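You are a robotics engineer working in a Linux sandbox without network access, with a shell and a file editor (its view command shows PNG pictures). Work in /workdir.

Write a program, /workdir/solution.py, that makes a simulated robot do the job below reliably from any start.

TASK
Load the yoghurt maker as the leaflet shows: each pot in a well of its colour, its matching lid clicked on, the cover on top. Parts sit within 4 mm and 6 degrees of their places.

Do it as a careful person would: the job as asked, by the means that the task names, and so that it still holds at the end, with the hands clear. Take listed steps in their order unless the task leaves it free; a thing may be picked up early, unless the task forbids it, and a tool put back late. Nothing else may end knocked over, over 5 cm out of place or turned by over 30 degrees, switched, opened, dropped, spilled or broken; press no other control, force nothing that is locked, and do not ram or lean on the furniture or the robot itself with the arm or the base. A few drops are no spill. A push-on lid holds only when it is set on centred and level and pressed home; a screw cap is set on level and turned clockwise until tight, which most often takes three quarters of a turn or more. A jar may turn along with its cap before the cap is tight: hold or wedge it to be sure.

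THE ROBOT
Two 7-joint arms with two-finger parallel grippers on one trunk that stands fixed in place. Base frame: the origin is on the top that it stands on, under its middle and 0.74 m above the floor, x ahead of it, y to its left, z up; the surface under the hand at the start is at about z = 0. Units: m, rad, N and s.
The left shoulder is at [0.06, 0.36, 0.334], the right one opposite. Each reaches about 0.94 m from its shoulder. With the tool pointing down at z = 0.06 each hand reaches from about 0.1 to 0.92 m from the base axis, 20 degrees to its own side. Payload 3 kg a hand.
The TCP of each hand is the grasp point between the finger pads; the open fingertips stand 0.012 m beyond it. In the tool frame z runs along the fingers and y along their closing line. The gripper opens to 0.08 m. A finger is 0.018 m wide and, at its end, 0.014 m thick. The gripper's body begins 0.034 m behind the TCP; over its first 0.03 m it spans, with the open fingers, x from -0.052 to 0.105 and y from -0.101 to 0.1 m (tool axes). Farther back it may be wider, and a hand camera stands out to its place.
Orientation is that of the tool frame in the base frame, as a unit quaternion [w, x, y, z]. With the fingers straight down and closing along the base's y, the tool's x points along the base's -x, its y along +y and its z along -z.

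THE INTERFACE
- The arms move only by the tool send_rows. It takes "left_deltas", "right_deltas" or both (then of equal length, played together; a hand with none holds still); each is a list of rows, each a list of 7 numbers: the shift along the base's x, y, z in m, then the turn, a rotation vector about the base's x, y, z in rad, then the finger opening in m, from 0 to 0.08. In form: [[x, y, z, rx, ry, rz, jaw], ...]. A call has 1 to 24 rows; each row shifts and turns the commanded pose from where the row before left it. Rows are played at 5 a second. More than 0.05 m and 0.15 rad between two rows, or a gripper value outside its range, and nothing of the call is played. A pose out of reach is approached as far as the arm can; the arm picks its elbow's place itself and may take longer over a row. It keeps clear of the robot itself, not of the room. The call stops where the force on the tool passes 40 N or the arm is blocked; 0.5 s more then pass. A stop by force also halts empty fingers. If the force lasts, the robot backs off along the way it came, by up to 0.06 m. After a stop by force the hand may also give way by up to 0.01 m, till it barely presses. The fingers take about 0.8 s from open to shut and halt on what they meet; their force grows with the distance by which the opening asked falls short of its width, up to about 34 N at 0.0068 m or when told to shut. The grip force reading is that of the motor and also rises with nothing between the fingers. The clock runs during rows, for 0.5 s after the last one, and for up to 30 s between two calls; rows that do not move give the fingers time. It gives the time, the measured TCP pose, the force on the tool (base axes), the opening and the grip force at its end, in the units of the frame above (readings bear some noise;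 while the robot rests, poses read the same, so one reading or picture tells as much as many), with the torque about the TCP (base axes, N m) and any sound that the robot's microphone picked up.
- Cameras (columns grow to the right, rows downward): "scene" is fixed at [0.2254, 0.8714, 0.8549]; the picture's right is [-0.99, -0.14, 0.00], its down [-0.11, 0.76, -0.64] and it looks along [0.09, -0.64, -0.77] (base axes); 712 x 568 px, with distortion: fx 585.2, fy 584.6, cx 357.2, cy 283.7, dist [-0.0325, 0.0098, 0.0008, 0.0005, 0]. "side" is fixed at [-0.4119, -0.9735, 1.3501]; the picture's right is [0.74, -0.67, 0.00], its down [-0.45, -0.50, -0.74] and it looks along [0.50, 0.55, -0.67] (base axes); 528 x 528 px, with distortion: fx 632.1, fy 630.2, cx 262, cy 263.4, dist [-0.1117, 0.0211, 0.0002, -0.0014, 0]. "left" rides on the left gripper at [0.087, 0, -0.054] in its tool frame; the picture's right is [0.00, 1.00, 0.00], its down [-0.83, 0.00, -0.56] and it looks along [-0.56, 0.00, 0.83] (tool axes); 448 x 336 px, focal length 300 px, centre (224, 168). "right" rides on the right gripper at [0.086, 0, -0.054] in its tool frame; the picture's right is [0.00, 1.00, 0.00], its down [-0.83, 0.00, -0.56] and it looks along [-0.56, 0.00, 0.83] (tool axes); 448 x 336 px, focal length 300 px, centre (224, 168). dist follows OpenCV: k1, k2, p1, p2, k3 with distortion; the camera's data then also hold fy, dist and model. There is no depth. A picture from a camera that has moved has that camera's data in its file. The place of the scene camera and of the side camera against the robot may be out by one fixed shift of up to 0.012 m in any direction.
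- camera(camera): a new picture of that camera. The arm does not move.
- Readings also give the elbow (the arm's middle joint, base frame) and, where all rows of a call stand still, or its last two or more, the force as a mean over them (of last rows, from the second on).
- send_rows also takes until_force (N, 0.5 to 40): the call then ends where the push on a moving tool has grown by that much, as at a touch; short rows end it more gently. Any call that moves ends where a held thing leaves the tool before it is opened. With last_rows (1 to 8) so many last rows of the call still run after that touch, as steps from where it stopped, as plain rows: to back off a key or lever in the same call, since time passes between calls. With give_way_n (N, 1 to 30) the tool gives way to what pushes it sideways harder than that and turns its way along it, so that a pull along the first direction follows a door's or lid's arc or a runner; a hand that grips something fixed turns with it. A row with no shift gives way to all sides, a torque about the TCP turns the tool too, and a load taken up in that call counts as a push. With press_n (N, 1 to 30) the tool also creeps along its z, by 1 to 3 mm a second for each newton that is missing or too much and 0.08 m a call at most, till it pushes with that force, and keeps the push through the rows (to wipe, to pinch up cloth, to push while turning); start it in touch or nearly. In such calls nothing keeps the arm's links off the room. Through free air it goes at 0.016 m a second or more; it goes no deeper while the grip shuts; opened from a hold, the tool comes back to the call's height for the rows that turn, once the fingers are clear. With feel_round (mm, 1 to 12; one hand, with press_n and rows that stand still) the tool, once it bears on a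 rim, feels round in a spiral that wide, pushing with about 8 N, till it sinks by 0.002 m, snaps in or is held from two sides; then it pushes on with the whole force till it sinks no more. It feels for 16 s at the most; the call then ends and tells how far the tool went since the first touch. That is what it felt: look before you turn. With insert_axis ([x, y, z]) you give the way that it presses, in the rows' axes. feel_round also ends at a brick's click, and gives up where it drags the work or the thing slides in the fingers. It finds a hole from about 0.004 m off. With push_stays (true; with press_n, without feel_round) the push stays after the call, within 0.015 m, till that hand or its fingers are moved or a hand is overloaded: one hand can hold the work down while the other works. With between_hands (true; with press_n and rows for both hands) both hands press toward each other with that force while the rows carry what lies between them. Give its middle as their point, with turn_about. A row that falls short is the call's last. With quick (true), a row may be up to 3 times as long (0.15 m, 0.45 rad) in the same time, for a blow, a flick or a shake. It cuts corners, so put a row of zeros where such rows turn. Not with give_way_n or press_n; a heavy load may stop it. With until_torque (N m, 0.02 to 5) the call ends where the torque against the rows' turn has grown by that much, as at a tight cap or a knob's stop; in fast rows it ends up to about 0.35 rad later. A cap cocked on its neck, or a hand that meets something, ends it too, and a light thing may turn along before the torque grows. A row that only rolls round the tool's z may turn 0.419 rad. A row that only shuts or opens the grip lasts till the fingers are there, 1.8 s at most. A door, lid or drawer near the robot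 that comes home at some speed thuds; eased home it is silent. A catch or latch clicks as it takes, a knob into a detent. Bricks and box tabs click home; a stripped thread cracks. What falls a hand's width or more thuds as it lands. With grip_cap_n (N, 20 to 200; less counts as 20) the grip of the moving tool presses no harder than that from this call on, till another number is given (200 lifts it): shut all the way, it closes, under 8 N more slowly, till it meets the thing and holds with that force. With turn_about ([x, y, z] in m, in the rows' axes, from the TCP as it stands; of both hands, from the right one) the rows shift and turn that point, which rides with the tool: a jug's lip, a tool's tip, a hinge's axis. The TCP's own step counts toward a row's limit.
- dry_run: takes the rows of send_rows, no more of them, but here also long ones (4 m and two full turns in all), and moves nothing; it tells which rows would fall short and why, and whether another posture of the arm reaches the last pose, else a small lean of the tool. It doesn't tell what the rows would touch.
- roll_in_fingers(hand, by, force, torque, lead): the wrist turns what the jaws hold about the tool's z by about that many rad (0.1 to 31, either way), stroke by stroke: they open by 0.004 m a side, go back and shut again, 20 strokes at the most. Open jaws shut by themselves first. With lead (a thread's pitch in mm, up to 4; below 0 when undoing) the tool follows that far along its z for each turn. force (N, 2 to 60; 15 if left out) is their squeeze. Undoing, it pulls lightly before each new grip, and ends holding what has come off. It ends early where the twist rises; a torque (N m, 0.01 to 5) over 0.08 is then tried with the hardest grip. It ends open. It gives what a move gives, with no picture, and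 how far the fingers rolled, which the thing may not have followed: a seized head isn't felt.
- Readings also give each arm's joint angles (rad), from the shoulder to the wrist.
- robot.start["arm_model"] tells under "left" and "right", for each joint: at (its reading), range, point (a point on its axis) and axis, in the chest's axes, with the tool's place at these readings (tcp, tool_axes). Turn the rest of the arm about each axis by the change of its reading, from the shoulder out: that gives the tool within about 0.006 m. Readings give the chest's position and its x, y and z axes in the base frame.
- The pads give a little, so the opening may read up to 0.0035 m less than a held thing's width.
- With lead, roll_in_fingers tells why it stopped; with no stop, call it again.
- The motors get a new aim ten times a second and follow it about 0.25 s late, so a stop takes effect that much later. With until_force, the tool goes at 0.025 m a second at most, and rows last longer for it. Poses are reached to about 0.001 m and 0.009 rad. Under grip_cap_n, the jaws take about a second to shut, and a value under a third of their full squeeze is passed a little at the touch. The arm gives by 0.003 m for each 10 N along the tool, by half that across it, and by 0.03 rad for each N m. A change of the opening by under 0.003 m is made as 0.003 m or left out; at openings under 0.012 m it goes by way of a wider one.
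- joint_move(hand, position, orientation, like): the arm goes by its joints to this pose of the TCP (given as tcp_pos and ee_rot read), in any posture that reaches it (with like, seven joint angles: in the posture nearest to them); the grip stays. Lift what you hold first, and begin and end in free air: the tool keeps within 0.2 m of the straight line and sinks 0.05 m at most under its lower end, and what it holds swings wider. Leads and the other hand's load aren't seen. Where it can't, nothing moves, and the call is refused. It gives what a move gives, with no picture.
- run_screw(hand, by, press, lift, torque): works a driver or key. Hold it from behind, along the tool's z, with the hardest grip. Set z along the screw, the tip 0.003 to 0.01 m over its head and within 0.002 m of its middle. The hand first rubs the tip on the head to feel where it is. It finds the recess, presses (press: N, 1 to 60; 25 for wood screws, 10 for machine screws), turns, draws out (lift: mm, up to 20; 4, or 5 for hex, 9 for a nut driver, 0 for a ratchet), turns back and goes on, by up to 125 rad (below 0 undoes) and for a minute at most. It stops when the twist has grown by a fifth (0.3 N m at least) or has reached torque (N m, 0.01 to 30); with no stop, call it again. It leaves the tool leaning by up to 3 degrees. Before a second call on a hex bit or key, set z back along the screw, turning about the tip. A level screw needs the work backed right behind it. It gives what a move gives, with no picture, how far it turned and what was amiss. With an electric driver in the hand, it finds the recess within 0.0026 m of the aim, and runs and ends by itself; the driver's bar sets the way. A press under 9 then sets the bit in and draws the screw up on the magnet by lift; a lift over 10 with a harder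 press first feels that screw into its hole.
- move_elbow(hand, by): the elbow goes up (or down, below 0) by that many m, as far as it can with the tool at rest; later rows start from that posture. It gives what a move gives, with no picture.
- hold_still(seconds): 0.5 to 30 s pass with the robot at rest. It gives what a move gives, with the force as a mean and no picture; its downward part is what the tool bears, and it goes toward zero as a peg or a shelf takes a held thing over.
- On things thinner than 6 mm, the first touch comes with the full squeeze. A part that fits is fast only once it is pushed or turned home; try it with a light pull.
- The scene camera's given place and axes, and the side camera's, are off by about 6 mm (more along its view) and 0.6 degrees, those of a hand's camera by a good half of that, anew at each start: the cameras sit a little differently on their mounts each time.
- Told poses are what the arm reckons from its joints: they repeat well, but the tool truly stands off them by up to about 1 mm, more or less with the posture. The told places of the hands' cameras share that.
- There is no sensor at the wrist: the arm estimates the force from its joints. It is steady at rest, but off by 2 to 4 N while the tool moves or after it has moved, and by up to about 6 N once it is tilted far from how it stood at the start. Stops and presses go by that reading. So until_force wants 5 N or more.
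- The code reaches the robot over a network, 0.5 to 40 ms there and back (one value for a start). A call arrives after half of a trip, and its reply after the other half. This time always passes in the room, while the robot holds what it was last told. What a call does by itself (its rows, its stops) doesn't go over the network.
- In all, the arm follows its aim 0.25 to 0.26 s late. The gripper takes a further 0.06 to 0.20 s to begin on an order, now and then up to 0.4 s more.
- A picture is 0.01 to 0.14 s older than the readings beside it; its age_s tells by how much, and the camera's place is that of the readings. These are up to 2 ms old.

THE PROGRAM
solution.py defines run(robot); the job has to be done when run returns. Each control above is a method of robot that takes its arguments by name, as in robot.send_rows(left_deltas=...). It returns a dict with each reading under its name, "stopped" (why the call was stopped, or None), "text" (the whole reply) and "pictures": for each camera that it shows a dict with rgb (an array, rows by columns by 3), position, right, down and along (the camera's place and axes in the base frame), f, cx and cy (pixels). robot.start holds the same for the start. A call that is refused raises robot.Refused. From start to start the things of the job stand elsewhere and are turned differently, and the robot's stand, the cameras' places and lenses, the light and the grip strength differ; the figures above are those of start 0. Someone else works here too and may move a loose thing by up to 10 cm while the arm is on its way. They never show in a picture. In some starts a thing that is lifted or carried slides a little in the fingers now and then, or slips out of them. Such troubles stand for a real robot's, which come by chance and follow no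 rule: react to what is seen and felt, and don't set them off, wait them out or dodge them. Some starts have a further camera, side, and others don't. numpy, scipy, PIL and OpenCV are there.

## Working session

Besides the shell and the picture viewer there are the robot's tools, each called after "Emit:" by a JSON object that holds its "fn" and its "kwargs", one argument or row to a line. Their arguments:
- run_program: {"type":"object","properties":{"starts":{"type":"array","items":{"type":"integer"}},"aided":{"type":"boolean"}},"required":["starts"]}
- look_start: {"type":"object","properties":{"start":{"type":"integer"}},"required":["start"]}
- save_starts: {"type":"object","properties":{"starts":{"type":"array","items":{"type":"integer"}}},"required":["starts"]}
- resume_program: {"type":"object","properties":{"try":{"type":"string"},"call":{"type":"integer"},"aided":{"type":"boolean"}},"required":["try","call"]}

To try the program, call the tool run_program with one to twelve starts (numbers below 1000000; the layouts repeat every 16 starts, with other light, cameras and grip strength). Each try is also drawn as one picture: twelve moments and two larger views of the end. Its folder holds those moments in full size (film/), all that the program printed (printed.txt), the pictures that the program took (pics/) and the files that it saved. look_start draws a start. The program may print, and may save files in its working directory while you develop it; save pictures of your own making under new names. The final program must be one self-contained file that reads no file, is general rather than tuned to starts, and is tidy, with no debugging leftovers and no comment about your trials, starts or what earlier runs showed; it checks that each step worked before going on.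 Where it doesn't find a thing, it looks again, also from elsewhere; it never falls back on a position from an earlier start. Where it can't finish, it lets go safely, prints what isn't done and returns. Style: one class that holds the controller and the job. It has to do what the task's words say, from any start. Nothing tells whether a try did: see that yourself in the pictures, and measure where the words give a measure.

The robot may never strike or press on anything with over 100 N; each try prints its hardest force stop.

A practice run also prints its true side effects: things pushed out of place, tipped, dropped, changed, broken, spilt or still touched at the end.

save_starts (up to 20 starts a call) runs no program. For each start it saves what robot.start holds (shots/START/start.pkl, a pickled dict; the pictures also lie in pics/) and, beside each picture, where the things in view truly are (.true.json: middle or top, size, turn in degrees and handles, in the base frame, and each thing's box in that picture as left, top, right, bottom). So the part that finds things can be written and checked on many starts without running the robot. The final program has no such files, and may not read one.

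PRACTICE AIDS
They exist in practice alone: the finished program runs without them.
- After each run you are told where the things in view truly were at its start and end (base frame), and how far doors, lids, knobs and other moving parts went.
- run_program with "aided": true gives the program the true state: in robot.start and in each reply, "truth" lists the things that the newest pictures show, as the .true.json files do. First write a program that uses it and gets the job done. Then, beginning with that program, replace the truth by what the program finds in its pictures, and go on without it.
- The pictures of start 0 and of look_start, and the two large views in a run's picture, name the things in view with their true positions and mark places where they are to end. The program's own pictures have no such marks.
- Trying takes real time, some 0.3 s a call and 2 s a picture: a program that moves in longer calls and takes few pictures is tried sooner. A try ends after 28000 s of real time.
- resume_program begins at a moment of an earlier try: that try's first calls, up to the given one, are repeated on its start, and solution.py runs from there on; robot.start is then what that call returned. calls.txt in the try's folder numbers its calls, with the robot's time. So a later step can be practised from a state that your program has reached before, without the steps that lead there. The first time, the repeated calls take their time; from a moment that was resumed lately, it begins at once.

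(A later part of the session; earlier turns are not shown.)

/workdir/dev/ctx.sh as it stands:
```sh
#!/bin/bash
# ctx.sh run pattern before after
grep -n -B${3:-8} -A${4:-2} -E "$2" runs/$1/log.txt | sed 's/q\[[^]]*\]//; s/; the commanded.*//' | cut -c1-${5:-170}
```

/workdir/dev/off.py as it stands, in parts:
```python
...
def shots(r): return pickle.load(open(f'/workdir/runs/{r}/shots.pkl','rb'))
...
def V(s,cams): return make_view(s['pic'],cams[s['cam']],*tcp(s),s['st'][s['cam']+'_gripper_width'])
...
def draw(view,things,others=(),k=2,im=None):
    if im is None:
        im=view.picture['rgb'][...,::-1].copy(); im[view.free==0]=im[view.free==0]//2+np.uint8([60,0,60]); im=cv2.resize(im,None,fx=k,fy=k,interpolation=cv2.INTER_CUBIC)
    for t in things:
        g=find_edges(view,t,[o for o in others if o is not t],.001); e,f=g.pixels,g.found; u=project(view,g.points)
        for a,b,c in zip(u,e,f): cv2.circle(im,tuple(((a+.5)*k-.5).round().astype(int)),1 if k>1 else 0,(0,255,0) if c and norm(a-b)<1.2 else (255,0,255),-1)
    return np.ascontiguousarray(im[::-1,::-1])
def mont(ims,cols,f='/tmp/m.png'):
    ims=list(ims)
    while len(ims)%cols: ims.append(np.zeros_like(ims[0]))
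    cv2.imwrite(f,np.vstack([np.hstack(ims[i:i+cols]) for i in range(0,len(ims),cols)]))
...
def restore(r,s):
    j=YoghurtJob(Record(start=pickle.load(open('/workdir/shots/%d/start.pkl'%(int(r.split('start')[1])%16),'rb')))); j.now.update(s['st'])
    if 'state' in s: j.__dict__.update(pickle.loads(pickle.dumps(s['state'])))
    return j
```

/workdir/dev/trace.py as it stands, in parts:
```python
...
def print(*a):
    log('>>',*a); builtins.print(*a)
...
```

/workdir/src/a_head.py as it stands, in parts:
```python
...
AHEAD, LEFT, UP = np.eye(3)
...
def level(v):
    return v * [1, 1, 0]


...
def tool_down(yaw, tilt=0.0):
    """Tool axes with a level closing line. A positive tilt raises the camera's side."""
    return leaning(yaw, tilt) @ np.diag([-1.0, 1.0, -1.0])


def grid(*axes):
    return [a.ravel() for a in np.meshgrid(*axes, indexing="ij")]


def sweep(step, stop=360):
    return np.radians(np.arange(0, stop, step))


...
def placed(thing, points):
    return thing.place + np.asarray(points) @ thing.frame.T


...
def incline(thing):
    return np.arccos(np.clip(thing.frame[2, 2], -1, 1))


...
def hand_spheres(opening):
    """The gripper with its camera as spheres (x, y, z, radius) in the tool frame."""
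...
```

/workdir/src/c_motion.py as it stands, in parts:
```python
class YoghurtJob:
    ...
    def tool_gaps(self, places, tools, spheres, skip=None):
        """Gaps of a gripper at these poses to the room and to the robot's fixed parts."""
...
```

Emit:
{"fn": "run_program", "kwargs": {
  "starts": [77,69,72,74,79,64],
  "aided": true
}}

```text
start 77: the program ran to its end; ended at 1023 s after 717 calls; force stops 0; side effects: none; picture: runs/024_start77/film.png
truly, at the start (base frame, m): yoghurt maker middle [0.315, -0.088, 0.022], turned -89.0 degrees; strawberry pot middle [0.147, 0.19, 0.033], turned -165.0 degrees; strawberry pot middle [0.461, 0.12, 0.033], turned 4.0 degrees; mango pot middle [0.253, 0.208, 0.033], turned 75.0 degrees; mango pot middle [0.133, 0.011, 0.033], turned 55.0 degrees; plain pot middle [0.206, 0.104, 0.033], turned 118.0 degrees; plain pot middle [0.26, 0.345, 0.033], turned 145.0 degrees; clear cover middle [0.566, -0.358, 0.04], turned 119.0 degrees; red lid middle [0.222, -0.363, 0.006], turned 58.0 degrees; red lid middle [0.285, -0.581, 0.006], turned 120.0 degrees; yellow lid middle [0.151, -0.147, 0.006], turned -95.0 degrees; yellow lid middle [0.377, -0.491, 0.006], turned -67.0 degrees; blue lid middle [0.152, -0.248, 0.006], turned -61.0 degrees; blue lid middle [0.373, -0.295, 0.006], turned -171.0 degrees; leaflet middle [0.615, 0.095, 0.133], turned -92.0 degrees
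truly, at the end (base frame, m): yoghurt maker middle [0.315, -0.087, 0.022], turned -89.0 degrees; strawberry pot middle [0.352, -0.01, 0.047], turned 142.0 degrees; strawberry pot middle [0.275, -0.011, 0.047], turned -26.0 degrees; mango pot middle [0.353, -0.088, 0.047], turned 45.0 degrees; mango pot middle [0.276, -0.087, 0.047], turned 54.0 degrees; plain pot middle [0.278, -0.164, 0.047], turned 105.0 degrees; plain pot middle [0.355, -0.163, 0.047], turned 77.0 degrees; clear cover middle [0.315, -0.087, 0.076], turned -89.0 degrees; red lid middle [0.352, -0.01, 0.077], turned -52.0 degrees; red lid middle [0.275, -0.011, 0.077], turned -135.0 degrees; yellow lid middle [0.353, -0.088, 0.077], turned -99.0 degrees; yellow lid middle [0.276, -0.087, 0.077], turned -8.0 degrees; blue lid middle [0.355, -0.163, 0.077], turned -16.0 degrees; blue lid middle [0.278, -0.164, 0.077], turned -171.0 degrees
second red lid: INJECTED at [ 0.34  -0.076  0.098]
STRAY lid red [0.2932, -0.1095, 0.0644] inc89 dir-34 0.99 2.50 cpu 2.6
  true red lid [0.299, -0.113, 0.064] tilt 91
second red lid: it had to be tipped over
  true red lid [0.337, 0.161, 0.006] tilt 180
second red lid: it had to be tipped over
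first yellow lid: INJECTED at [ 0.295 -0.171  0.098]
STRAY lid yellow [0.3132, -0.1947, 0.0657] inc121 dir8 1.00 2.52 cpu 2.5
  true yellow lid [0.32, -0.193, 0.063] tilt 121
first yellow lid: it is not where it was
  true yellow lid [0.32, -0.193, 0.063] tilt 121
first yellow lid: it had to be tipped over
first yellow lid: it had to be tipped over
second yellow lid: INJECTED at [ 0.321 -0.097  0.098]
STRAY lid yellow [0.3187, -0.0973, 0.0823] inc4 0.88 3.00 cpu 2.1
The maker is loaded.
cpu 54

start 69: the program ran to its end; ended at 1165 s after 795 calls; force stops 0; side effects: none; picture: runs/024_start69/film.png
truly, at the start (base frame, m): yoghurt maker middle [0.242, 0.134, 0.022], turned -1.0 degrees; strawberry pot middle [0.156, 0.486, 0.033], turned -78.0 degrees; strawberry pot middle [0.311, 0.351, 0.033], turned -156.0 degrees; mango pot middle [0.379, 0.508, 0.033], turned -73.0 degrees; mango pot middle [0.209, 0.344, 0.033], turned -10.0 degrees; plain pot middle [0.271, 0.499, 0.033], turned -140.0 degrees; plain pot middle [0.456, 0.332, 0.033], turned 3.0 degrees; clear cover middle [0.58, -0.121, 0.04], turned 150.0 degrees; red lid middle [0.29, -0.356, 0.006], turned 136.0 degrees; red lid middle [0.158, -0.138, 0.006], turned -14.0 degrees; yellow lid middle [0.349, -0.127, 0.006], turned -89.0 degrees; yellow lid middle [0.349, -0.042, 0.006], turned 143.0 degrees; blue lid middle [0.112, -0.027, 0.006], turned -47.0 degrees; blue lid middle [0.352, -0.238, 0.006], turned 116.0 degrees; leaflet middle [0.625, 0.273, 0.133], turned -85.0 degrees
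truly, at the end (base frame, m): yoghurt maker middle [0.242, 0.134, 0.022], turned -1.0 degrees; strawberry pot middle [0.167, 0.174, 0.047], turned 110.0 degrees; strawberry pot middle [0.166, 0.096, 0.047], turned -126.0 degrees; mango pot middle [0.24, 0.097, 0.047], turned -149.0 degrees; mango pot middle [0.241, 0.172, 0.047], turned -3.0 degrees; plain pot middle [0.319, 0.171, 0.047], turned 129.0 degrees; plain pot middle [0.316, 0.094, 0.047], turned 4.0 degrees; clear cover middle [0.242, 0.133, 0.076], turned -1.0 degrees; red lid middle [0.167, 0.174, 0.077], turned 106.0 degrees; red lid middle [0.166, 0.096, 0.077], turned -7.0 degrees; yellow lid middle [0.24, 0.097, 0.077], turned -68.0 degrees; yellow lid middle [0.241, 0.172, 0.077], turned 0.0 degrees; blue lid middle [0.316, 0.094, 0.077], turned -24.0 degrees; blue lid middle [0.319, 0.171, 0.077], turned -134.0 degrees
second blue pot: INJECTED at [0.325 0.202 0.065]
STRAY pot blue [0.319, 0.1944, 0.033] inc56 dir-85 0.97 2.78 cpu 3.7
  true plain pot [0.321, 0.167, 0.052] tilt 56
first yellow lid: INJECTED at [0.263 0.041 0.109]
first yellow lid: it had to be tipped over
second yellow lid: INJECTED at [0.242 0.085 0.098]
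second blue lid: INJECTED at [0.35  0.139 0.098]
STRAY lid blue [0.3587, 0.1321, 0.0413] inc13 dir178 0.98 2.20 cpu 2.5
  true blue lid [0.357, 0.131, 0.048] tilt 12
cover: INJECTED at [0.312 0.089 0.098]
  true clear cover [0.323, 0.072, 0.087] tilt 26
The maker is loaded.
cpu 68

start 72: the program ran to its end; ended at 780 s after 551 calls; force stops 0; side effects: none; picture: runs/024_start72/film.png
truly, at the start (base frame, m): yoghurt maker middle [0.352, 0.212, 0.022], turned -86.0 degrees; strawberry pot middle [0.401, 0.652, 0.033], turned 68.0 degrees; strawberry pot middle [0.241, 0.409, 0.033], turned 127.0 degrees; mango pot middle [0.302, 0.587, 0.033], turned -117.0 degrees; mango pot middle [0.195, 0.653, 0.033], turned 64.0 degrees; plain pot middle [0.397, 0.439, 0.033], turned -82.0 degrees; plain pot middle [0.181, 0.556, 0.033], turned -52.0 degrees; clear cover middle [0.481, -0.131, 0.04], turned -57.0 degrees; red lid middle [0.252, -0.18, 0.006], turned -145.0 degrees; red lid middle [0.556, 0.125, 0.006], turned -38.0 degrees; yellow lid middle [0.136, 0.142, 0.006], turned -138.0 degrees; yellow lid middle [0.19, -0.285, 0.006], turned -7.0 degrees; blue lid middle [0.137, 0.017, 0.006], turned 99.0 degrees; blue lid middle [0.267, -0.089, 0.006], turned -176.0 degrees; leaflet middle [0.584, 0.428, 0.133], turned -85.0 degrees
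truly, at the end (base frame, m): yoghurt maker middle [0.352, 0.212, 0.022], turned -86.0 degrees; strawberry pot middle [0.31, 0.285, 0.047], turned 6.0 degrees; strawberry pot middle [0.385, 0.291, 0.047], turned -151.0 degrees; mango pot middle [0.315, 0.21, 0.047], turned 6.0 degrees; mango pot middle [0.391, 0.213, 0.047], turned -49.0 degrees; plain pot middle [0.32, 0.133, 0.047], turned -143.0 degrees; plain pot middle [0.479, 0.293, 0.026], turned -91.0 degrees; clear cover middle [0.481, -0.131, 0.04], turned -57.0 degrees; red lid middle [0.252, -0.18, 0.006], turned -145.0 degrees; red lid middle [0.556, 0.125, 0.006], turned -38.0 degrees; yellow lid middle [0.136, 0.142, 0.006], turned -138.0 degrees; yellow lid middle [0.19, -0.285, 0.006], turned -7.0 degrees; blue lid middle [0.137, 0.017, 0.006], turned 99.0 degrees; blue lid middle [0.267, -0.089, 0.006], turned -176.0 degrees
first red pot: it is not where it was
first red pot: INJECTED at [0.31  0.285 0.065]
STRAY pot red [0.3248, 0.2896, 0.032] inc50 dir-154 0.84 2.93 cpu 4.4
  true strawberry pot [0.302, 0.279, 0.053] tilt 50
first yellow pot: INJECTED at [0.313 0.245 0.098]
STRAY pot yellow [0.3322, 0.2047, 0.0619] inc90 dir-89 0.94 3.00 cpu 4.9
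  true mango pot [0.332, 0.172, 0.062] tilt 90
second blue pot: INJECTED at [0.461 0.284 0.064]
STRAY pot blue [0.4465, 0.2937, 0.0259] inc90 dir0 0.98 2.88 cpu 4.3
  true plain pot [0.479, 0.293, 0.026] tilt 90
NO GRASP pot blue [0.4465, 0.2937, 0.0259] inc90 dir0
second blue pot: there is no way to reach it
  true plain pot [0.479, 0.293, 0.026] tilt 90
NO GRASP pot blue [0.4466, 0.2938, 0.026] inc90 dir0
second blue pot: there is no way to reach it
  true plain pot [0.479, 0.293, 0.026] tilt 90
NO GRASP pot blue [0.4466, 0.2939, 0.026] inc90 dir0
second blue pot: there is no way to reach it
  true plain pot [0.479, 0.293, 0.026] tilt 90
NO GRASP pot blue [0.4466, 0.2938, 0.026] inc90 dir0
second blue pot: there is no way to reach it
  true plain pot [0.479, 0.293, 0.026] tilt 90
NO GRASP pot blue [0.4466, 0.2938, 0.026] inc90 dir0
second blue pot: there is no way to reach it
  true plain pot [0.479, 0.293, 0.026] tilt 90
NO GRASP pot blue [0.4466, 0.2938, 0.026] inc90 dir0
second blue pot: there is no way to reach it
  true plain pot [0.479, 0.293, 0.026] tilt 90
NO GRASP pot blue [0.4464, 0.2939, 0.026] inc90 dir0
second blue pot: there is no way to reach it
  true plain pot [0.479, 0.293, 0.026] tilt 90
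NO GRASP pot blue [0.4465, 0.294, 0.026] inc90 dir-1
second blue pot: there is no way to reach it
  true plain pot [0.479, 0.293, 0.026] tilt 90
NO GRASP pot blue [0.4465, 0.2937, 0.026] inc90 dir0
second blue pot: there is no way to reach it
Not done: second blue pot, first red lid, second red lid, first yellow lid, second yellow lid, first blue lid, second blue lid, cover
cpu 62

start 74: the program ran to its end; ended at 1314 s after 895 calls; force stops 0; side effects: none; picture: runs/024_start74/film.png
truly, at the start (base frame, m): yoghurt maker middle [0.23, -0.014, 0.022], turned 171.0 degrees; strawberry pot middle [0.289, 0.232, 0.033], turned 43.0 degrees; strawberry pot middle [0.185, 0.309, 0.033], turned 77.0 degrees; mango pot middle [0.406, 0.447, 0.033], turned -53.0 degrees; mango pot middle [0.168, 0.22, 0.033], turned 74.0 degrees; plain pot middle [0.396, 0.255, 0.033], turned -101.0 degrees; plain pot middle [0.31, 0.34, 0.033], turned -107.0 degrees; clear cover middle [0.615, -0.297, 0.04], turned 112.0 degrees; red lid middle [0.187, -0.421, 0.006], turned -81.0 degrees; red lid middle [0.358, -0.22, 0.006], turned -71.0 degrees; yellow lid middle [0.261, -0.275, 0.006], turned 140.0 degrees; yellow lid middle [0.402, -0.331, 0.006], turned -177.0 degrees; blue lid middle [0.395, -0.448, 0.006], turned -144.0 degrees; blue lid middle [0.113, -0.177, 0.006], turned -17.0 degrees; leaflet middle [0.58, 0.206, 0.133], turned -88.0 degrees
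truly, at the end (base frame, m): yoghurt maker middle [0.23, -0.014, 0.022], turned 171.0 degrees; strawberry pot middle [0.312, 0.011, 0.047], turned 10.0 degrees; strawberry pot middle [0.298, -0.065, 0.047], turned -89.0 degrees; mango pot middle [0.236, 0.023, 0.047], turned -108.0 degrees; mango pot middle [0.224, -0.052, 0.047], turned 57.0 degrees; plain pot middle [0.163, 0.035, 0.047], turned -100.0 degrees; plain pot middle [0.149, -0.04, 0.047], turned -92.0 degrees; clear cover middle [0.23, -0.015, 0.076], turned 171.0 degrees; red lid middle [0.298, -0.065, 0.077], turned -165.0 degrees; red lid middle [0.312, 0.011, 0.077], turned -64.0 degrees; yellow lid middle [0.224, -0.052, 0.077], turned -176.0 degrees; yellow lid middle [0.236, 0.023, 0.077], turned -178.0 degrees; blue lid middle [0.163, 0.035, 0.077], turned -119.0 degrees; blue lid middle [0.149, -0.04, 0.077], turned -2.0 degrees
second red pot: a move was stopped
second red pot: it is not where it was
second red pot: INJECTED at [ 0.25  -0.015  0.054]
first yellow pot: INJECTED at [0.254 0.066 0.065]
second yellow pot: INJECTED at [0.162 0.043 0.065]
STRAY pot yellow [0.1665, 0.0583, 0.0332] inc56 dir-95 0.96 1.84 cpu 3.0
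  true mango pot [0.163, 0.032, 0.052] tilt 56
first blue pot: a move was stopped
first blue pot: INJECTED at [0.205 0.098 0.076]
STRAY pot blue [0.212, 0.1533, 0.0258] inc90 dir88 0.97 2.96 cpu 2.0
  true plain pot [0.212, 0.186, 0.026] tilt 90
first blue lid: a move was stopped
first blue lid: a move was stopped
cover: INJECTED at [ 0.365 -0.114  0.098]
  true clear cover [0.348, -0.152, 0.068] tilt 11
The maker is loaded.
cpu 70

start 79: the program ran to its end; ended at 2215 s after 1473 calls; force stops 0; side effects: none; picture: runs/024_start79/film.png
truly, at the start (base frame, m): yoghurt maker middle [0.35, 0.026, 0.022], turned -86.0 degrees; strawberry pot middle [0.182, 0.15, 0.033], turned 140.0 degrees; strawberry pot middle [0.339, 0.272, 0.033], turned -5.0 degrees; mango pot middle [0.237, 0.348, 0.033], turned 91.0 degrees; mango pot middle [0.389, 0.367, 0.033], turned -74.0 degrees; plain pot middle [0.178, 0.407, 0.033], turned 180.0 degrees; plain pot middle [0.421, 0.265, 0.033], turned 60.0 degrees; clear cover middle [0.59, -0.292, 0.04], turned -48.0 degrees; red lid middle [0.239, -0.422, 0.006], turned -166.0 degrees; red lid middle [0.136, 0.032, 0.006], turned -125.0 degrees; yellow lid middle [0.106, -0.073, 0.006], turned 64.0 degrees; yellow lid middle [0.347, -0.511, 0.006], turned -51.0 degrees; blue lid middle [0.032, -0.17, 0.006], turned 169.0 degrees; blue lid middle [0.336, -0.242, 0.006], turned 71.0 degrees; leaflet middle [0.582, 0.219, 0.133], turned -91.0 degrees
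truly, at the end (base frame, m): yoghurt maker middle [0.35, 0.026, 0.022], turned -86.0 degrees; strawberry pot middle [0.384, 0.104, 0.047], turned 140.0 degrees; strawberry pot middle [0.306, 0.1, 0.047], turned -18.0 degrees; mango pot middle [0.356, 0.222, 0.033], turned -171.0 degrees; mango pot middle [0.313, 0.024, 0.047], turned -118.0 degrees; plain pot middle [0.178, 0.407, 0.033], turned 180.0 degrees; plain pot middle [0.421, 0.265, 0.033], turned 60.0 degrees; clear cover middle [0.59, -0.292, 0.04], turned -48.0 degrees; red lid middle [0.239, -0.422, 0.006], turned -166.0 degrees; red lid middle [0.136, 0.032, 0.006], turned -125.0 degrees; yellow lid middle [0.106, -0.073, 0.006], turned 64.0 degrees; yellow lid middle [0.347, -0.511, 0.006], turned -51.0 degrees; blue lid middle [0.032, -0.17, 0.006], turned 169.0 degrees; blue lid middle [0.336, -0.242, 0.006], turned 71.0 degrees
first red pot: INJECTED at [0.307 0.119 0.065]
STRAY pot red [0.3046, 0.1227, 0.0326] inc55 dir-86 0.96 2.64 cpu 2.9
  true strawberry pot [0.306, 0.095, 0.052] tilt 55
first red pot: a move was stopped
second red pot: INJECTED at [0.366 0.123 0.087]
STRAY pot red [0.3628, 0.1254, 0.0359] inc0 0.92 2.86 cpu 4.0
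second yellow pot: INJECTED at [0.353 0.101 0.098]
  true mango pot [0.356, 0.222, 0.033] tilt 180
second yellow pot: it or the maker was not found
  true mango pot [0.356, 0.222, 0.033] tilt 180
second yellow pot: it or the maker was not found
  true mango pot [0.356, 0.222, 0.033] tilt 180
second yellow pot: it or the maker was not found
  true mango pot [0.356, 0.222, 0.033] tilt 180
second yellow pot: it or the maker was not found
  true mango pot [0.356, 0.222, 0.033] tilt 180
second yellow pot: it or the maker was not found
  true mango pot [0.356, 0.222, 0.033] tilt 180
second yellow pot: it or the maker was not found
  true mango pot [0.356, 0.222, 0.033] tilt 180
second yellow pot: it or the maker was not found
  true mango pot [0.356, 0.222, 0.033] tilt 180
second yellow pot: it or the maker was not found
  true mango pot [0.356, 0.222, 0.033] tilt 180
second yellow pot: it or the maker was not found
Not done: second yellow pot, first blue pot, second blue pot, first red lid, second red lid, first yellow lid, second yellow lid, first blue lid, second blue lid, cover
cpu 548

start 64: the program ran to its end; ended at 1491 s after 1050 calls; force stops 0; side effects: none; picture: runs/024_start64/film.png
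truly, at the start (base frame, m): yoghurt maker middle [0.32, 0.1, 0.022], turned -90.0 degrees; strawberry pot middle [0.186, 0.382, 0.033], turned -33.0 degrees; strawberry pot middle [0.255, 0.392, 0.033], turned 149.0 degrees; mango pot middle [0.394, 0.381, 0.033], turned 166.0 degrees; mango pot middle [0.245, 0.554, 0.033], turned -65.0 degrees; plain pot middle [0.104, 0.184, 0.033], turned 71.0 degrees; plain pot middle [0.395, 0.47, 0.033], turned -18.0 degrees; clear cover middle [0.552, -0.235, 0.04], turned 170.0 degrees; red lid middle [0.294, -0.283, 0.006], turned 82.0 degrees; red lid middle [0.266, -0.091, 0.006], turned 169.0 degrees; yellow lid middle [0.147, -0.106, 0.006], turned -22.0 degrees; yellow lid middle [0.167, 0.08, 0.006], turned -49.0 degrees; blue lid middle [0.171, -0.233, 0.006], turned -63.0 degrees; blue lid middle [0.361, -0.132, 0.006], turned -97.0 degrees; leaflet middle [0.586, 0.257, 0.133], turned -93.0 degrees
truly, at the end (base frame, m): yoghurt maker middle [0.32, 0.1, 0.022], turned -90.0 degrees; strawberry pot middle [0.358, 0.177, 0.047], turned -121.0 degrees; strawberry pot middle [0.283, 0.177, 0.047], turned -169.0 degrees; mango pot middle [0.358, 0.099, 0.047], turned -106.0 degrees; mango pot middle [0.281, 0.101, 0.047], turned -103.0 degrees; plain pot middle [0.359, 0.023, 0.047], turned -4.0 degrees; plain pot middle [0.282, 0.023, 0.047], turned -78.0 degrees; clear cover middle [0.321, 0.1, 0.076], turned -90.0 degrees; red lid middle [0.358, 0.177, 0.077], turned -143.0 degrees; red lid middle [0.283, 0.177, 0.077], turned 128.0 degrees; yellow lid middle [0.358, 0.099, 0.077], turned 16.0 degrees; yellow lid middle [0.281, 0.101, 0.077], turned -33.0 degrees; blue lid middle [0.359, 0.023, 0.077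], turned -17.0 degrees; blue lid middle [0.282, 0.023, 0.077], turned -97.0 degrees
first red pot: it is not where it was
first yellow pot: INJECTED at [0.297 0.145 0.097]
STRAY pot yellow [0.3715, 0.0913, 0.0358] inc55 dir144 0.77 5.03 cpu 13.1
  true mango pot [0.349, 0.108, 0.054] tilt 125
first yellow pot: it is not where it was
  true mango pot [0.341, 0.342, 0.026] tilt 90
second yellow pot: it is not where it was
  true mango pot [0.341, 0.342, 0.026] tilt 90
second yellow pot: it is not where it was
  true mango pot [0.341, 0.342, 0.026] tilt 90
second yellow pot: it is not where it was
STRAY pot yellow [0.3737, 0.338, 0.0258] inc90 dir174 0.97 3.00 cpu 3.2
  true mango pot [0.341, 0.342, 0.026] tilt 90
second yellow pot: INJECTED at [0.358 0.142 0.097]
STRAY pot yellow [0.346, 0.095, 0.0608] inc89 dir-106 0.94 2.99 cpu 4.5
  true mango pot [0.336, 0.064, 0.062] tilt 89
second yellow pot: the hand did not get down to it
  true mango pot [0.336, 0.064, 0.062] tilt 89
first red lid: INJECTED at [0.29  0.055 0.098]
STRAY lid red [0.2967, 0.0753, 0.0645] inc80 dir-63 0.81 1.73 cpu 2.5
  true red lid [0.298, 0.073, 0.064] tilt 95
first red lid: it had to be tipped over
  true red lid [0.377, 0.316, 0.006] tilt 180
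first red lid: it had to be tipped over
second red lid: INJECTED at [0.346 0.083 0.098]
STRAY lid red [0.3421, 0.0688, 0.0797] inc2 0.97 3.00 cpu 2.6
second red lid: it does not go all the way down
cover: INJECTED at [ 0.413 -0.108  0.075]
The maker is loaded.
cpu 104
```

```bash
cd /workdir && dev/ctx.sh 024_start74 "a move was stopped" 4 0 200; dev/ctx.sh 024_start79 "a move was stopped" 4 0 200; cat dev/t_state.py; cat dev/off.py
```

```text
131-   150.1 send_ l [0.1937, 0.3068, 0.0506] w0.0720 F[-0.8, 0.9, -0.5]  
132-   151.8 send_ l [0.1937, 0.3069, 0.0506] w0.0490 F[-0.7, 0.9, 0.1]  
133-   153.6 send_ l [0.1934, 0.3071, 0.0828] w0.0490 F[-0.6, -0.3, -3.1]  
134-   154.9 send_ l [0.227, 0.2757, 0.0825] w0.0436 F[-1.6, 0.1, 0.0]  stopped in row 5 (left hand): the held thing left the tool
135:>> second red pot: a move was stopped
--
498-   581.8 send_ r [0.398, 0.2556, 0.0513] w0.0724 F[-0.8, -0.7, 1.1]  
499-   583.5 send_ r [0.3979, 0.2555, 0.0511] w0.0493 F[-0.6, -0.5, 1.1]  
500-   585.4 send_ r [0.3983, 0.2556, 0.0834] w0.0493 F[-1.0, -0.5, -2.1]  
501-   586.9 send_ r [0.325, 0.2074, 0.0831] w0.0436 F[0.6, 0.4, 0.7]  stopped in row 6 (right hand): the held thing left the tool
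502:>> first blue pot: a move was stopped
--
868-  1014.5 send_ r [0.3966, -0.4488, 0.0168] w0.0740 F[-1.1, -0.5, 1.0]  
869-  1016.0 send_ r [0.3965, -0.4487, 0.0167] w0.0554 F[-0.9, -0.6, 1.3]  
870-  1017.9 send_ r [0.396, -0.448, 0.0492] w0.0554 F[-0.4, -0.3, -1.0]  
871-  1021.5 send_ r [0.3028, -0.2539, 0.0486] w0.0445 F[0.2, -1.8, 0.3]  stopped in row 17 (right hand): the held thing left the tool
872:>> first blue lid: a move was stopped
--
920-  1076.9 send_ l [0.3134, -0.2942, 0.0149] w0.0734 F[0.2, -0.1, 0.5]  
921-  1078.5 send_ l [0.3134, -0.2942, 0.0148] w0.0556 F[0.2, -0.2, 0.5]  
922-  1080.3 send_ l [0.3128, -0.2947, 0.047] w0.0556 F[0.8, -0.7, -0.3]  
923-  1082.2 send_ l [0.2614, -0.1797, 0.0565] w0.0443 F[0.2, -1.1, -1.7]  stopped in row 7 (left hand): the held thing left the tool
924:>> first blue lid: a move was stopped
174-   201.7 send_ l [0.2016, -0.0384, 0.0513] w0.0717 F[-0.3, -0.4, -0.3]  
175-   203.3 send_ l [0.2017, -0.0385, 0.0516] w0.0498 F[0.3, -0.5, -0.2]  
176-   205.1 send_ l [0.2017, -0.0382, 0.0831] w0.0498 F[0.8, 0.1, -0.6]  
177-   207.1 send_ l [0.2305, 0.0235, 0.1154] w0.0450 F[-0.4, -1.1, 0.7]  stopped in row 8 (left hand): the held thing left the tool
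178:>> first red pot: a move was stopped
# plan a recovery offline from a saved state
exec(open('/workdir/dev/fake.py').read().split("if __name__")[0])
def fake_at(r,i):
    s=shots(r)[i]; j=Fake(Record(start=pickle.load(open('/workdir/shots/%d/start.pkl'%(int(r.split('start')[1])%16),'rb')),Refused=KeyError)); j.ev=[]
    j.now.update(s['st']); j.__dict__.update(s['state']); j.load={h:None for h in HANDS}; return j,s
def desc(t): return '%s %s inc%d'%(t.kind,np.round(t.place,3).tolist(),np.degrees(incline(t)))
def attempt(j,step):
    oc=j.carry; oa=j.approach
    def carry(h,goals,*a):
        g=oc(h,goals,*a); j.ev.append('->'+(desc(g) if g else 'None')); return g
    def approach(t,goal):
        g=oa(t,goal); j.ev.append('g%d'%GRIPS.index(g.grip) if g else ''); return g
    j.carry=carry; j.approach=approach; t0=time.time()
    try: j.install(step); j.ev.append('DONE')
    except Setback as e: j.ev.append(str(e))
    print(' '.join(j.ev),'%.0fs'%(time.time()-t0))
if __name__=='__main__':
  for r,k in(('018_start61',2),('018_start50',3),('018_start54',10)):
    j,s=fake_at(r,-1); attempt(j,STEPS[k])
  j,s=fake_at('018_start49',99); t=min(j.loose,key=lambda t:norm(t.place-[.36,-.2,0])); print(YoghurtJob.confirm(j,t,[V(s,j.cameras)]),desc(t)); j.loose=[u for u in j.loose if u is t or u.kind!='lid']; attempt(j,STEPS[10])
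import pickle,json,glob,sys,time
exec(''.join(open('/workdir/src/'+f).read() for f in sorted(__import__('os').listdir('/workdir/src')) if f.endswith('.py')))
np.set_printoptions(suppress=True,linewidth=170)
NAMES={'strawberry pot':('pot','red'),'mango pot':('pot','yellow'),'plain pot':('pot','blue'),'red lid':('lid','red'),'yellow lid':('lid','yellow'),'blue lid':('lid','blue'),'clear cover':('cover',None),'yoghurt maker':('maker',None),'leaflet':('leaflet',None)}
RUNS=['006_start0','008_start1','008_start3','008_start4','011_start2','011_start7','011_start9','011_start10','011_start12','011_start15']
def true_things(truth):
    out=[]
    for t in truth or []:
        if t['name'] not in NAMES: continue
        k,c=NAMES[t['name']]; th=make_thing(k,[*t['centre'][:2],t['centre'][2]-t['size'][2]/2],c,spin(UP,np.radians(t['yaw']))); th.tilt=t['tilt']; th.raw=t; out.append(th)
    return out
def truth(s):
    T={}
    for f in glob.glob(f'/workdir/shots/{s}/pics/*.true.json'):
        for t in json.load(open(f))['things']: T[(t['name'],tuple(t['centre']))]=t
    return true_things(T.values())
def job(s):
    j=YoghurtJob(Record(start=pickle.load(open(f'/workdir/shots/{s}/start.pkl','rb'))))
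    for t in truth(s):
        if t.kind in RADIUS: j.loose.append(t)
        else: setattr(j,t.kind,t)
    return j
def shots(r): return pickle.load(open(f'/workdir/runs/{r}/shots.pkl','rb'))
def tcp(s):
    c=s['cam']; q=s['st'][c+'_ee_rot']; return np.array(s['st'][c+'_tcp_pos']),Rotation.from_quat([*q[1:],q[0]]).as_matrix()
def V(s,cams): return make_view(s['pic'],cams[s['cam']],*tcp(s),s['st'][s['cam']+'_gripper_width'])
def new_cams(): return {h:Record(mount=np.zeros(6),white=np.ones(3,np.float32)) for h in HANDS}
def draw(view,things,others=(),k=2,im=None):
    if im is None:
        im=view.picture['rgb'][...,::-1].copy(); im[view.free==0]=im[view.free==0]//2+np.uint8([60,0,60]); im=cv2.resize(im,None,fx=k,fy=k,interpolation=cv2.INTER_CUBIC)
    for t in things:
        g=find_edges(view,t,[o for o in others if o is not t],.001); e,f=g.pixels,g.found; u=project(view,g.points)
        for a,b,c in zip(u,e,f): cv2.circle(im,tuple(((a+.5)*k-.5).round().astype(int)),1 if k>1 else 0,(0,255,0) if c and norm(a-b)<1.2 else (255,0,255),-1)
    return np.ascontiguousarray(im[::-1,::-1])
def mont(ims,cols,f='/tmp/m.png'):
    ims=list(ims)
    while len(ims)%cols: ims.append(np.zeros_like(ims[0]))
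    cv2.imwrite(f,np.vstack([np.hstack(ims[i:i+cols]) for i in range(0,len(ims),cols)]))
def cams_for(r,S,cal=True):
    cams=new_cams(); M=pickle.load(open('/workdir/dev/mounts.pkl','rb'))
    for h in HANDS:
        if cal and r in M: cams[h].mount=M[r][h].copy()
        balance(cams[h],[V(s,cams) for s in S[:8] if s['cam']==h])
    return cams
def restore(r,s):
    j=YoghurtJob(Record(start=pickle.load(open('/workdir/shots/%d/start.pkl'%(int(r.split('start')[1])%16),'rb')))); j.now.update(s['st'])
    if 'state' in s: j.__dict__.update(pickle.loads(pickle.dumps(s['state'])))
    return j
```

```bash
cd /workdir && grep -nE "^(STEP|PICK|GRASP|CARRIED|SEAT|GONE|NEW|STOCK|>>)|fit pot" runs/024_start64/log.txt | sed -n '28,90p' | cut -c1-150
```

```text
129:CARRIED pot red [0.3, 0.46, 0.0] inc0 cpu 0.5
132:SEAT above -0.0001
135:PICK pot red [0.3001, 0.46, 0.0] inc0
139:GRASP left yaw 30 lean 20 grip 0 cost 3.34 cpu 0.5
142:   fit pot red [0.3005, 0.4592, 0.0] inc0 by [0.5, -0.8, 0.0] share 0.97 sight 1.00
148:CARRIED pot red [0.2821, 0.1753, 0.0139] inc0 cpu 0.5
156:SEAT above 0.0004
162:   fit pot red [0.2828, 0.1759, 0.0137] inc0 by [0.4, 0.1, -0.5] share 0.93 sight 0.84
163:STEP second red pot
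164:PICK pot red [0.1858, 0.3817, 0.0] inc0
168:GRASP left yaw 8 lean 63 grip 0 cost 3.53 cpu 0.3
171:   fit pot red [0.186, 0.3815, 0.0001] inc0 by [0.2, -0.1, 0.1] share 0.92 sight 1.00
177:CARRIED pot red [0.3, 0.42, 0.0] inc0 cpu 0.5
180:SEAT above 0.0001
184:PICK pot red [0.2995, 0.4204, 0.0] inc0
192:GRASP right yaw 112 lean 20 grip 0 cost 3.03 cpu 0.7
195:   fit pot red [0.2999, 0.4197, -0.0] inc0 by [0.4, -0.6, -0.0] share 0.95 sight 1.00
201:CARRIED pot red [0.3584, 0.1758, 0.0141] inc0 cpu 0.5
209:SEAT above 0.0005
215:   fit pot red [0.3584, 0.1757, 0.014] inc0 by [-0.3, 0.7, -0.3] share 0.94 sight 0.82
216:STEP first yellow pot
217:PICK pot yellow [0.3945, 0.3806, 0.0] inc0
225:GRASP left yaw -30 lean 10 grip 0 cost 1.89 cpu 0.6
228:   fit pot yellow [0.3945, 0.3808, 0.0002] inc0 by [-0.0, 0.2, 0.2] share 0.99 sight 1.00
235:>> first yellow pot: INJECTED at [0.297 0.145 0.097]
250:STOCK 3 [] maker  [0.3207, 0.099, 0.0003] inc0 yaw-90.0 leaflet  [0.5873, 0.2546, -0.0] inc0 yaw-92.7 cpu 0.4
264:   fit pot yellow [0.2965, 0.1472, 0.0993] inc4 by [-0.2, 2.6, 2.1] share 0.33 sight 3.00
265:GONE pot yellow [0.2967, 0.1445, 0.0972] inc0
266:STOCK 3 [('pot', 'yellow')] maker  [0.3203, 0.0995, -0.0001] inc0 yaw-89.9 leaflet  [0.5873, 0.2546, -0.0] inc0 yaw-92.7 cpu 0.5
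304:STOCK 10 [('pot', 'yellow')] maker  [0.3201, 0.0995, -0.0003] inc0 yaw-89.9 leaflet  [0.5873, 0.2546, -0.0] inc0 yaw-92.7 cpu 3.1
305:>> STRAY pot yellow [0.3715, 0.0913, 0.0358] inc55 dir144 0.77 5.03 cpu 13.1
306:>>   true mango pot [0.349, 0.108, 0.054] tilt 125
307:STEP first yellow pot
308:PICK pot yellow [0.3715, 0.0913, 0.0358] inc55 dir144
314:GRASP left yaw -37 lean 75 grip 0 cost 14.89 cpu 0.1
317:   fit pot yellow [0.3705, 0.0956, 0.0309] inc47 dir149 by [-1.1, 4.3, -4.9] share 0.66 sight 1.00
324:CARRIED pot yellow [0.3071, 0.3423, 0.026] inc90 dir-4 cpu 0.5
327:SEAT above -0.0002
330:PICK pot yellow [0.3074, 0.3423, 0.026] inc90 dir-3
338:GRASP left yaw -4 lean 48 grip 0 cost 5.06 cpu 0.2
341:   fit pot yellow [0.3086, 0.3447, 0.026] inc90 dir-5 by [1.3, 2.5, -0.0] share 0.60 sight 1.00
342:>> first yellow pot: it is not where it was
355:   fit pot yellow [0.3084, 0.344, 0.0259] inc90 dir-5 by [1.1, 1.7, -0.1] share 0.63 sight 3.00
356:STOCK 3 [] maker  [0.32, 0.0996, 0.0] inc0 yaw-90.1 leaflet  [0.5873, 0.2546, -0.0] inc0 yaw-92.7 cpu 0.6
357:>>   true mango pot [0.341, 0.342, 0.026] tilt 90
358:STEP first yellow pot
359:PICK pot yellow [0.2453, 0.554, 0.0] inc0
363:GRASP left yaw 46 lean 30 grip 0 cost 2.13 cpu 0.9
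366:   fit pot yellow [0.2456, 0.5544, -0.0] inc0 by [0.3, 0.4, -0.0] share 0.76 sight 1.00
372:CARRIED pot yellow [0.32, 0.54, 0.0] inc0 cpu 0.5
375:SEAT above 0.0001
378:PICK pot yellow [0.3203, 0.5402, 0.0] inc0
382:GRASP left yaw 1 lean 20 grip 0 cost 1.89 cpu 0.7
385:   fit pot yellow [0.3203, 0.5397, 0.0] inc0 by [-0.0, -0.5, 0.0] share 0.98 sight 1.00
391:CARRIED pot yellow [0.282, 0.0996, 0.014] inc0 cpu 0.5
404:SEAT above 0.0013
410:   fit pot yellow [0.2825, 0.0997, 0.0138] inc0 by [0.1, -0.2, -0.3] share 0.83 sight 0.85
411:STEP second yellow pot
412:PICK pot yellow [0.3084, 0.344, 0.026] inc90 dir-5
417:GRASP left yaw -5 lean 48 grip 0 cost 5.26 cpu 0.2
420:   fit pot yellow [0.3084, 0.3448, 0.026] inc90 dir-5 by [-0.0, 0.8, -0.0] share 0.59 sight 1.00
421:>> second yellow pot: it is not where it was
434:   fit pot yellow [0.3088, 0.3445, 0.026] inc90 dir-5 by [0.4, 0.5, -0.0] share 0.63 sight 3.00
```

```bash
cd /workdir && cat > dev/t_tight.py <<'E'
exec(open('/workdir/dev/off.py').read())
r='024_start72'; S=shots(r); s=S[-1]; j=restore(r,s)
t=[u for u in j.loose if incline(u)>1][0]; print(t.place,t.frame[:,2],j.leaflet.place,j.maker.place)
for opening in (.072,.06):
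  for h in (.008,.015,.024,.033,.042,.051,.058):
    best=None
    for back in (0,.006,.012):
      yaw,lean=grid(sweep(7.5),np.radians(np.arange(-180,180,5)))
      tools=t.frame@tool_down(yaw,lean); ok=(-tools[:,2,2]>.3)&(abs(tools[:,2,1])<.75); tools=tools[ok]
      local=t.frame.T@tools; places=placed(t,h*UP-back*level(local[...,2]))
      room,body=j.tool_gaps(places,tools,hand_spheres(opening),t); k=room.argmax()
      if best is None or room[k]>best[0]: best=(round(room[k],4),back,np.degrees(yaw[ok][k]).round(),np.degrees(lean[ok][k]).round(),tools[k][:,2].round(2),tools[k][:,0].round(2))
    print(opening,h,best)
ims=[draw(V(x,j.cameras),[t,j.leaflet,j.maker],k=1) for x in S[-3:]]; mont(ims,3)
E
python dev/t_tight.py
```

```text
[0.44654323 0.29395953 0.026     ] [ 0.9998277  -0.01856244  0.        ] [0.58754482 0.4253626  0.00001487] [ 0.35293107  0.21104586 -0.00055359]
0.072 0.008 (np.float64(0.0056), 0.012, np.float64(330.0), np.float64(-90.0), array([-0.01, -0.5 , -0.87]), array([-1.  ,  0.02, -0.  ]))
0.072 0.015 (np.float64(0.0107), 0.012, np.float64(330.0), np.float64(-85.0), array([-0.1 , -0.5 , -0.86]), array([-1.  ,  0.06,  0.08]))
0.072 0.024 (np.float64(0.0123), 0.012, np.float64(0.0), np.float64(-85.0), array([-0.09,  0.  , -1.  ]), array([-1.  ,  0.02,  0.09]))
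0.072 0.033 (np.float64(0.0056), 0.012, np.float64(0.0), np.float64(-90.0), array([ 0.,  0., -1.]), array([-1.  ,  0.02,  0.  ]))
0.072 0.042 (np.float64(0.0031), 0.012, np.float64(7.0), np.float64(-90.0), array([ 0.  ,  0.13, -0.99]), array([-1.  ,  0.02, -0.  ]))
0.072 0.051 (np.float64(0.0035), 0.012, np.float64(195.0), np.float64(115.0), array([ 0.43,  0.23, -0.88]), array([ 0.9 , -0.13,  0.41]))
0.072 0.058 (np.float64(-0.002), 0.012, np.float64(195.0), np.float64(120.0), array([ 0.5 ,  0.21, -0.84]), array([ 0.86, -0.15,  0.48]))
0.06 0.008 (np.float64(0.0058), 0.012, np.float64(322.0), np.float64(-90.0), array([-0.01, -0.61, -0.79]), array([-1.  ,  0.02, -0.  ]))
0.06 0.015 (np.float64(0.0096), 0.012, np.float64(330.0), np.float64(-85.0), array([-0.1 , -0.5 , -0.86]), array([-1.  ,  0.06,  0.08]))
0.06 0.024 (np.float64(0.0123), 0.012, np.float64(0.0), np.float64(-85.0), array([-0.09,  0.  , -1.  ]), array([-1.  ,  0.02,  0.09]))
0.06 0.033 (np.float64(0.0056), 0.012, np.float64(0.0), np.float64(-90.0), array([ 0.,  0., -1.]), array([-1.  ,  0.02,  0.  ]))
0.06 0.042 (np.float64(0.0031), 0.012, np.float64(7.0), np.float64(-90.0), array([ 0.  ,  0.13, -0.99]), array([-1.  ,  0.02, -0.  ]))
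0.06 0.051 (np.float64(0.0035), 0.012, np.float64(195.0), np.float64(115.0), array([ 0.43,  0.23, -0.88]), array([ 0.9 , -0.13,  0.41]))
0.06 0.058 (np.float64(-0.0018), 0.012, np.float64(195.0), np.float64(120.0), array([ 0.5 ,  0.21, -0.84]), array([ 0.86, -0.15,  0.48]))
```

View /tmp/m.png

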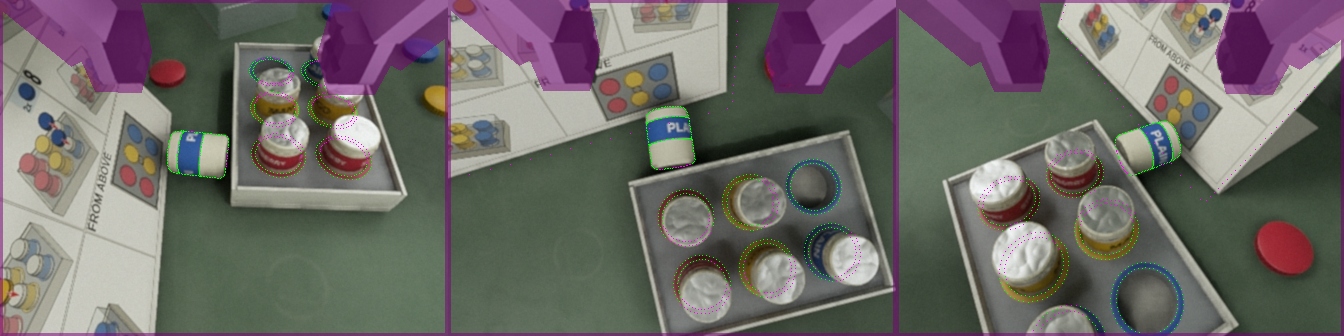

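```bash
cd /workdir && for r in runs/024_* runs/018_* runs/013_* runs/014_*; do grep -E "^(PICK|GRASP)" $r/log.txt | grep -A1 -E "PICK (pot|lid).*inc([1-9][0-9]+)" | grep -v '^--' | paste - - | sed 's/\[[^]]*\]//; s/cpu.*//' | sed "s|^|${r#runs/} |"; done | cut -c1-120; cat runs/02[34]*/log.txt runs/01[348]*/log.txt | grep -E "^GRASP" | awk '{print $8}' | sort -n | uniq -c
```

```text
024_start64 PICK pot yellow  inc55 dir144	GRASP left yaw -37 lean 75 grip 0 cost 14.89 
024_start64 PICK pot yellow  inc90 dir-3	GRASP left yaw -4 lean 48 grip 0 cost 5.06 
024_start64 PICK pot yellow  inc90 dir-5	GRASP left yaw -5 lean 48 grip 0 cost 5.26 
024_start64 PICK pot yellow  inc90 dir-5	GRASP left yaw -6 lean 48 grip 0 cost 5.57 
024_start64 PICK pot yellow  inc90 dir-4	GRASP left yaw -5 lean 48 grip 0 cost 5.74 
024_start64 PICK pot yellow  inc90 dir174	GRASP right yaw -10 lean 63 grip 0 cost 9.75 
024_start64 PICK pot yellow  inc89 dir-106	GRASP left yaw -107 lean 48 grip 0 cost 7.32 
024_start64 PICK pot yellow  inc89 dir-106	GRASP left yaw -107 lean 40 grip 0 cost 7.40 
024_start64 PICK lid red  inc83 dir-60	GRASP right yaw 113 lean 105 grip 5 cost 18.71 
024_start64 PICK lid red  inc180 dir-180	GRASP left yaw -142 lean 150 grip 4 cost 16.85 
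024_start69 PICK pot blue  inc56 dir-85	GRASP right yaw 94 lean 30 grip 0 cost 5.64 
024_start69 PICK lid yellow  inc180 dir-180	GRASP left yaw 105 lean 150 grip 4 cost 17.16 
024_start69 PICK lid blue  inc13 dir178	GRASP left yaw -3 lean 46 grip 5 cost 7.41 
024_start72 PICK pot red  inc50 dir-154	GRASP right yaw 22 lean 30 grip 0 cost 4.26 
024_start72 PICK pot yellow  inc90 dir-89	GRASP left yaw -90 lean 48 grip 0 cost 4.15 
024_start72 PICK pot blue  inc90 dir0	PICK pot blue [0.4466, 0.2938, 0.026] inc90 dir0
024_start72 PICK pot blue  inc90 dir0	PICK pot blue [0.4466, 0.2938, 0.026] inc90 dir0
024_start72 PICK pot blue  inc90 dir0	PICK pot blue [0.4466, 0.2938, 0.026] inc90 dir0
024_start72 PICK pot blue  inc90 dir0	PICK pot blue [0.4465, 0.294, 0.026] inc90 dir-1
024_start72 PICK pot blue  inc90 dir0	
024_start74 PICK pot yellow  inc56 dir-95	GRASP left yaw -113 lean 26 grip 1 cost 6.84 
024_start74 PICK pot blue  inc90 dir88	GRASP right yaw -84 lean 63 grip 0 cost 7.06 
024_start77 PICK lid red  inc89 dir-34	GRASP right yaw 56 lean 90 grip 7 cost 15.11 
024_start77 PICK lid red  inc180 dir-180	GRASP left yaw 165 lean 150 grip 4 cost 16.90 
024_start77 PICK lid yellow  inc121 dir8	GRASP right yaw -2 lean 105 grip 4 cost 20.10 
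024_start77 PICK lid yellow  inc121 dir7	GRASP right yaw -2 lean 105 grip 4 cost 19.97 
024_start77 PICK lid yellow  inc180 dir-180	GRASP right yaw 150 lean 150 grip 4 cost 16.76 
024_start79 PICK pot red  inc55 dir-86	GRASP left yaw -94 lean 26 grip 0 cost 4.51 
018_start49 PICK pot red  inc55 dir-85	GRASP right yaw 92 lean 56 roll 0 cost 2.67 
018_start50 PICK pot yellow  inc57 dir-178	PICK pot yellow [0.377, 0.1084, 0.0337] inc57 dir-178
018_start50 PICK pot yellow  inc57 dir-177	PICK pot yellow [0.377, 0.1086, 0.0336] inc57 dir-177
018_start50 PICK pot yellow  inc57 dir-178	PICK pot yellow [0.3771, 0.1083, 0.0339] inc57 dir-178
018_start50 PICK pot yellow  inc57 dir-178	
018_start54 PICK lid blue  inc84 dir-124	PICK lid blue [0.3849, -0.1072, 0.0593] inc84 dir-125
018_start54 PICK lid blue  inc84 dir-124	PICK lid blue [0.3851, -0.1072, 0.0594] inc84 dir-125
018_start54 PICK lid blue  inc84 dir-124	PICK lid blue [0.385, -0.107, 0.059] inc84 dir-125
018_start54 PICK lid blue  inc84 dir-125	
018_start61 PICK pot yellow  inc57 dir3	PICK lid yellow [0.1504, -0.1452, 0.0] inc0
018_start61 PICK pot yellow  inc57 dir3	PICK pot yellow [0.2533, -0.0871, 0.0331] inc57 dir3
018_start61 PICK pot yellow  inc57 dir3	PICK pot yellow [0.2532, -0.0871, 0.0331] inc57 dir3
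018_start61 PICK pot yellow  inc57 dir3	PICK pot yellow [0.2533, -0.087, 0.0332] inc57 dir3
018_start61 PICK pot yellow  inc57 dir3	
013_start39 PICK lid blue  inc12 dir-162	GRASP left yaw -123 lean 30 roll 0 cost 3.74 
013_start39 PICK lid blue  inc14 dir-141	GRASP left yaw -115 lean 30 roll 0 cost 4.07 
013_start41 PICK pot yellow  inc90 dir154	GRASP right yaw 154 lean 90 roll 0 cost 7.12 
013_start41 PICK pot yellow  inc90 dir61	GRASP left yaw -118 lean 63 roll 0 cost 2.89 
013_start41 PICK pot yellow  inc90 dir61	GRASP right yaw -118 lean 63 roll 0 cost 3.06 
013_start41 PICK pot yellow  inc90 dir61	GRASP left yaw -114 lean 63 roll 0 cost 3.11 
013_start41 PICK pot yellow  inc90 dir61	GRASP left yaw -118 lean 63 roll 0 cost 3.15 
013_start41 PICK pot yellow  inc90 dir61	GRASP left yaw -118 lean 63 roll 0 cost 3.15 
013_start41 PICK pot yellow  inc90 dir62	GRASP left yaw -118 lean 63 roll 0 cost 3.17 
013_start41 PICK pot yellow  inc90 dir62	GRASP left yaw 62 lean 48 roll 0 cost 3.17 
    395 0
      1 1
     43 4
      2 5
      1 7
      8 9
```

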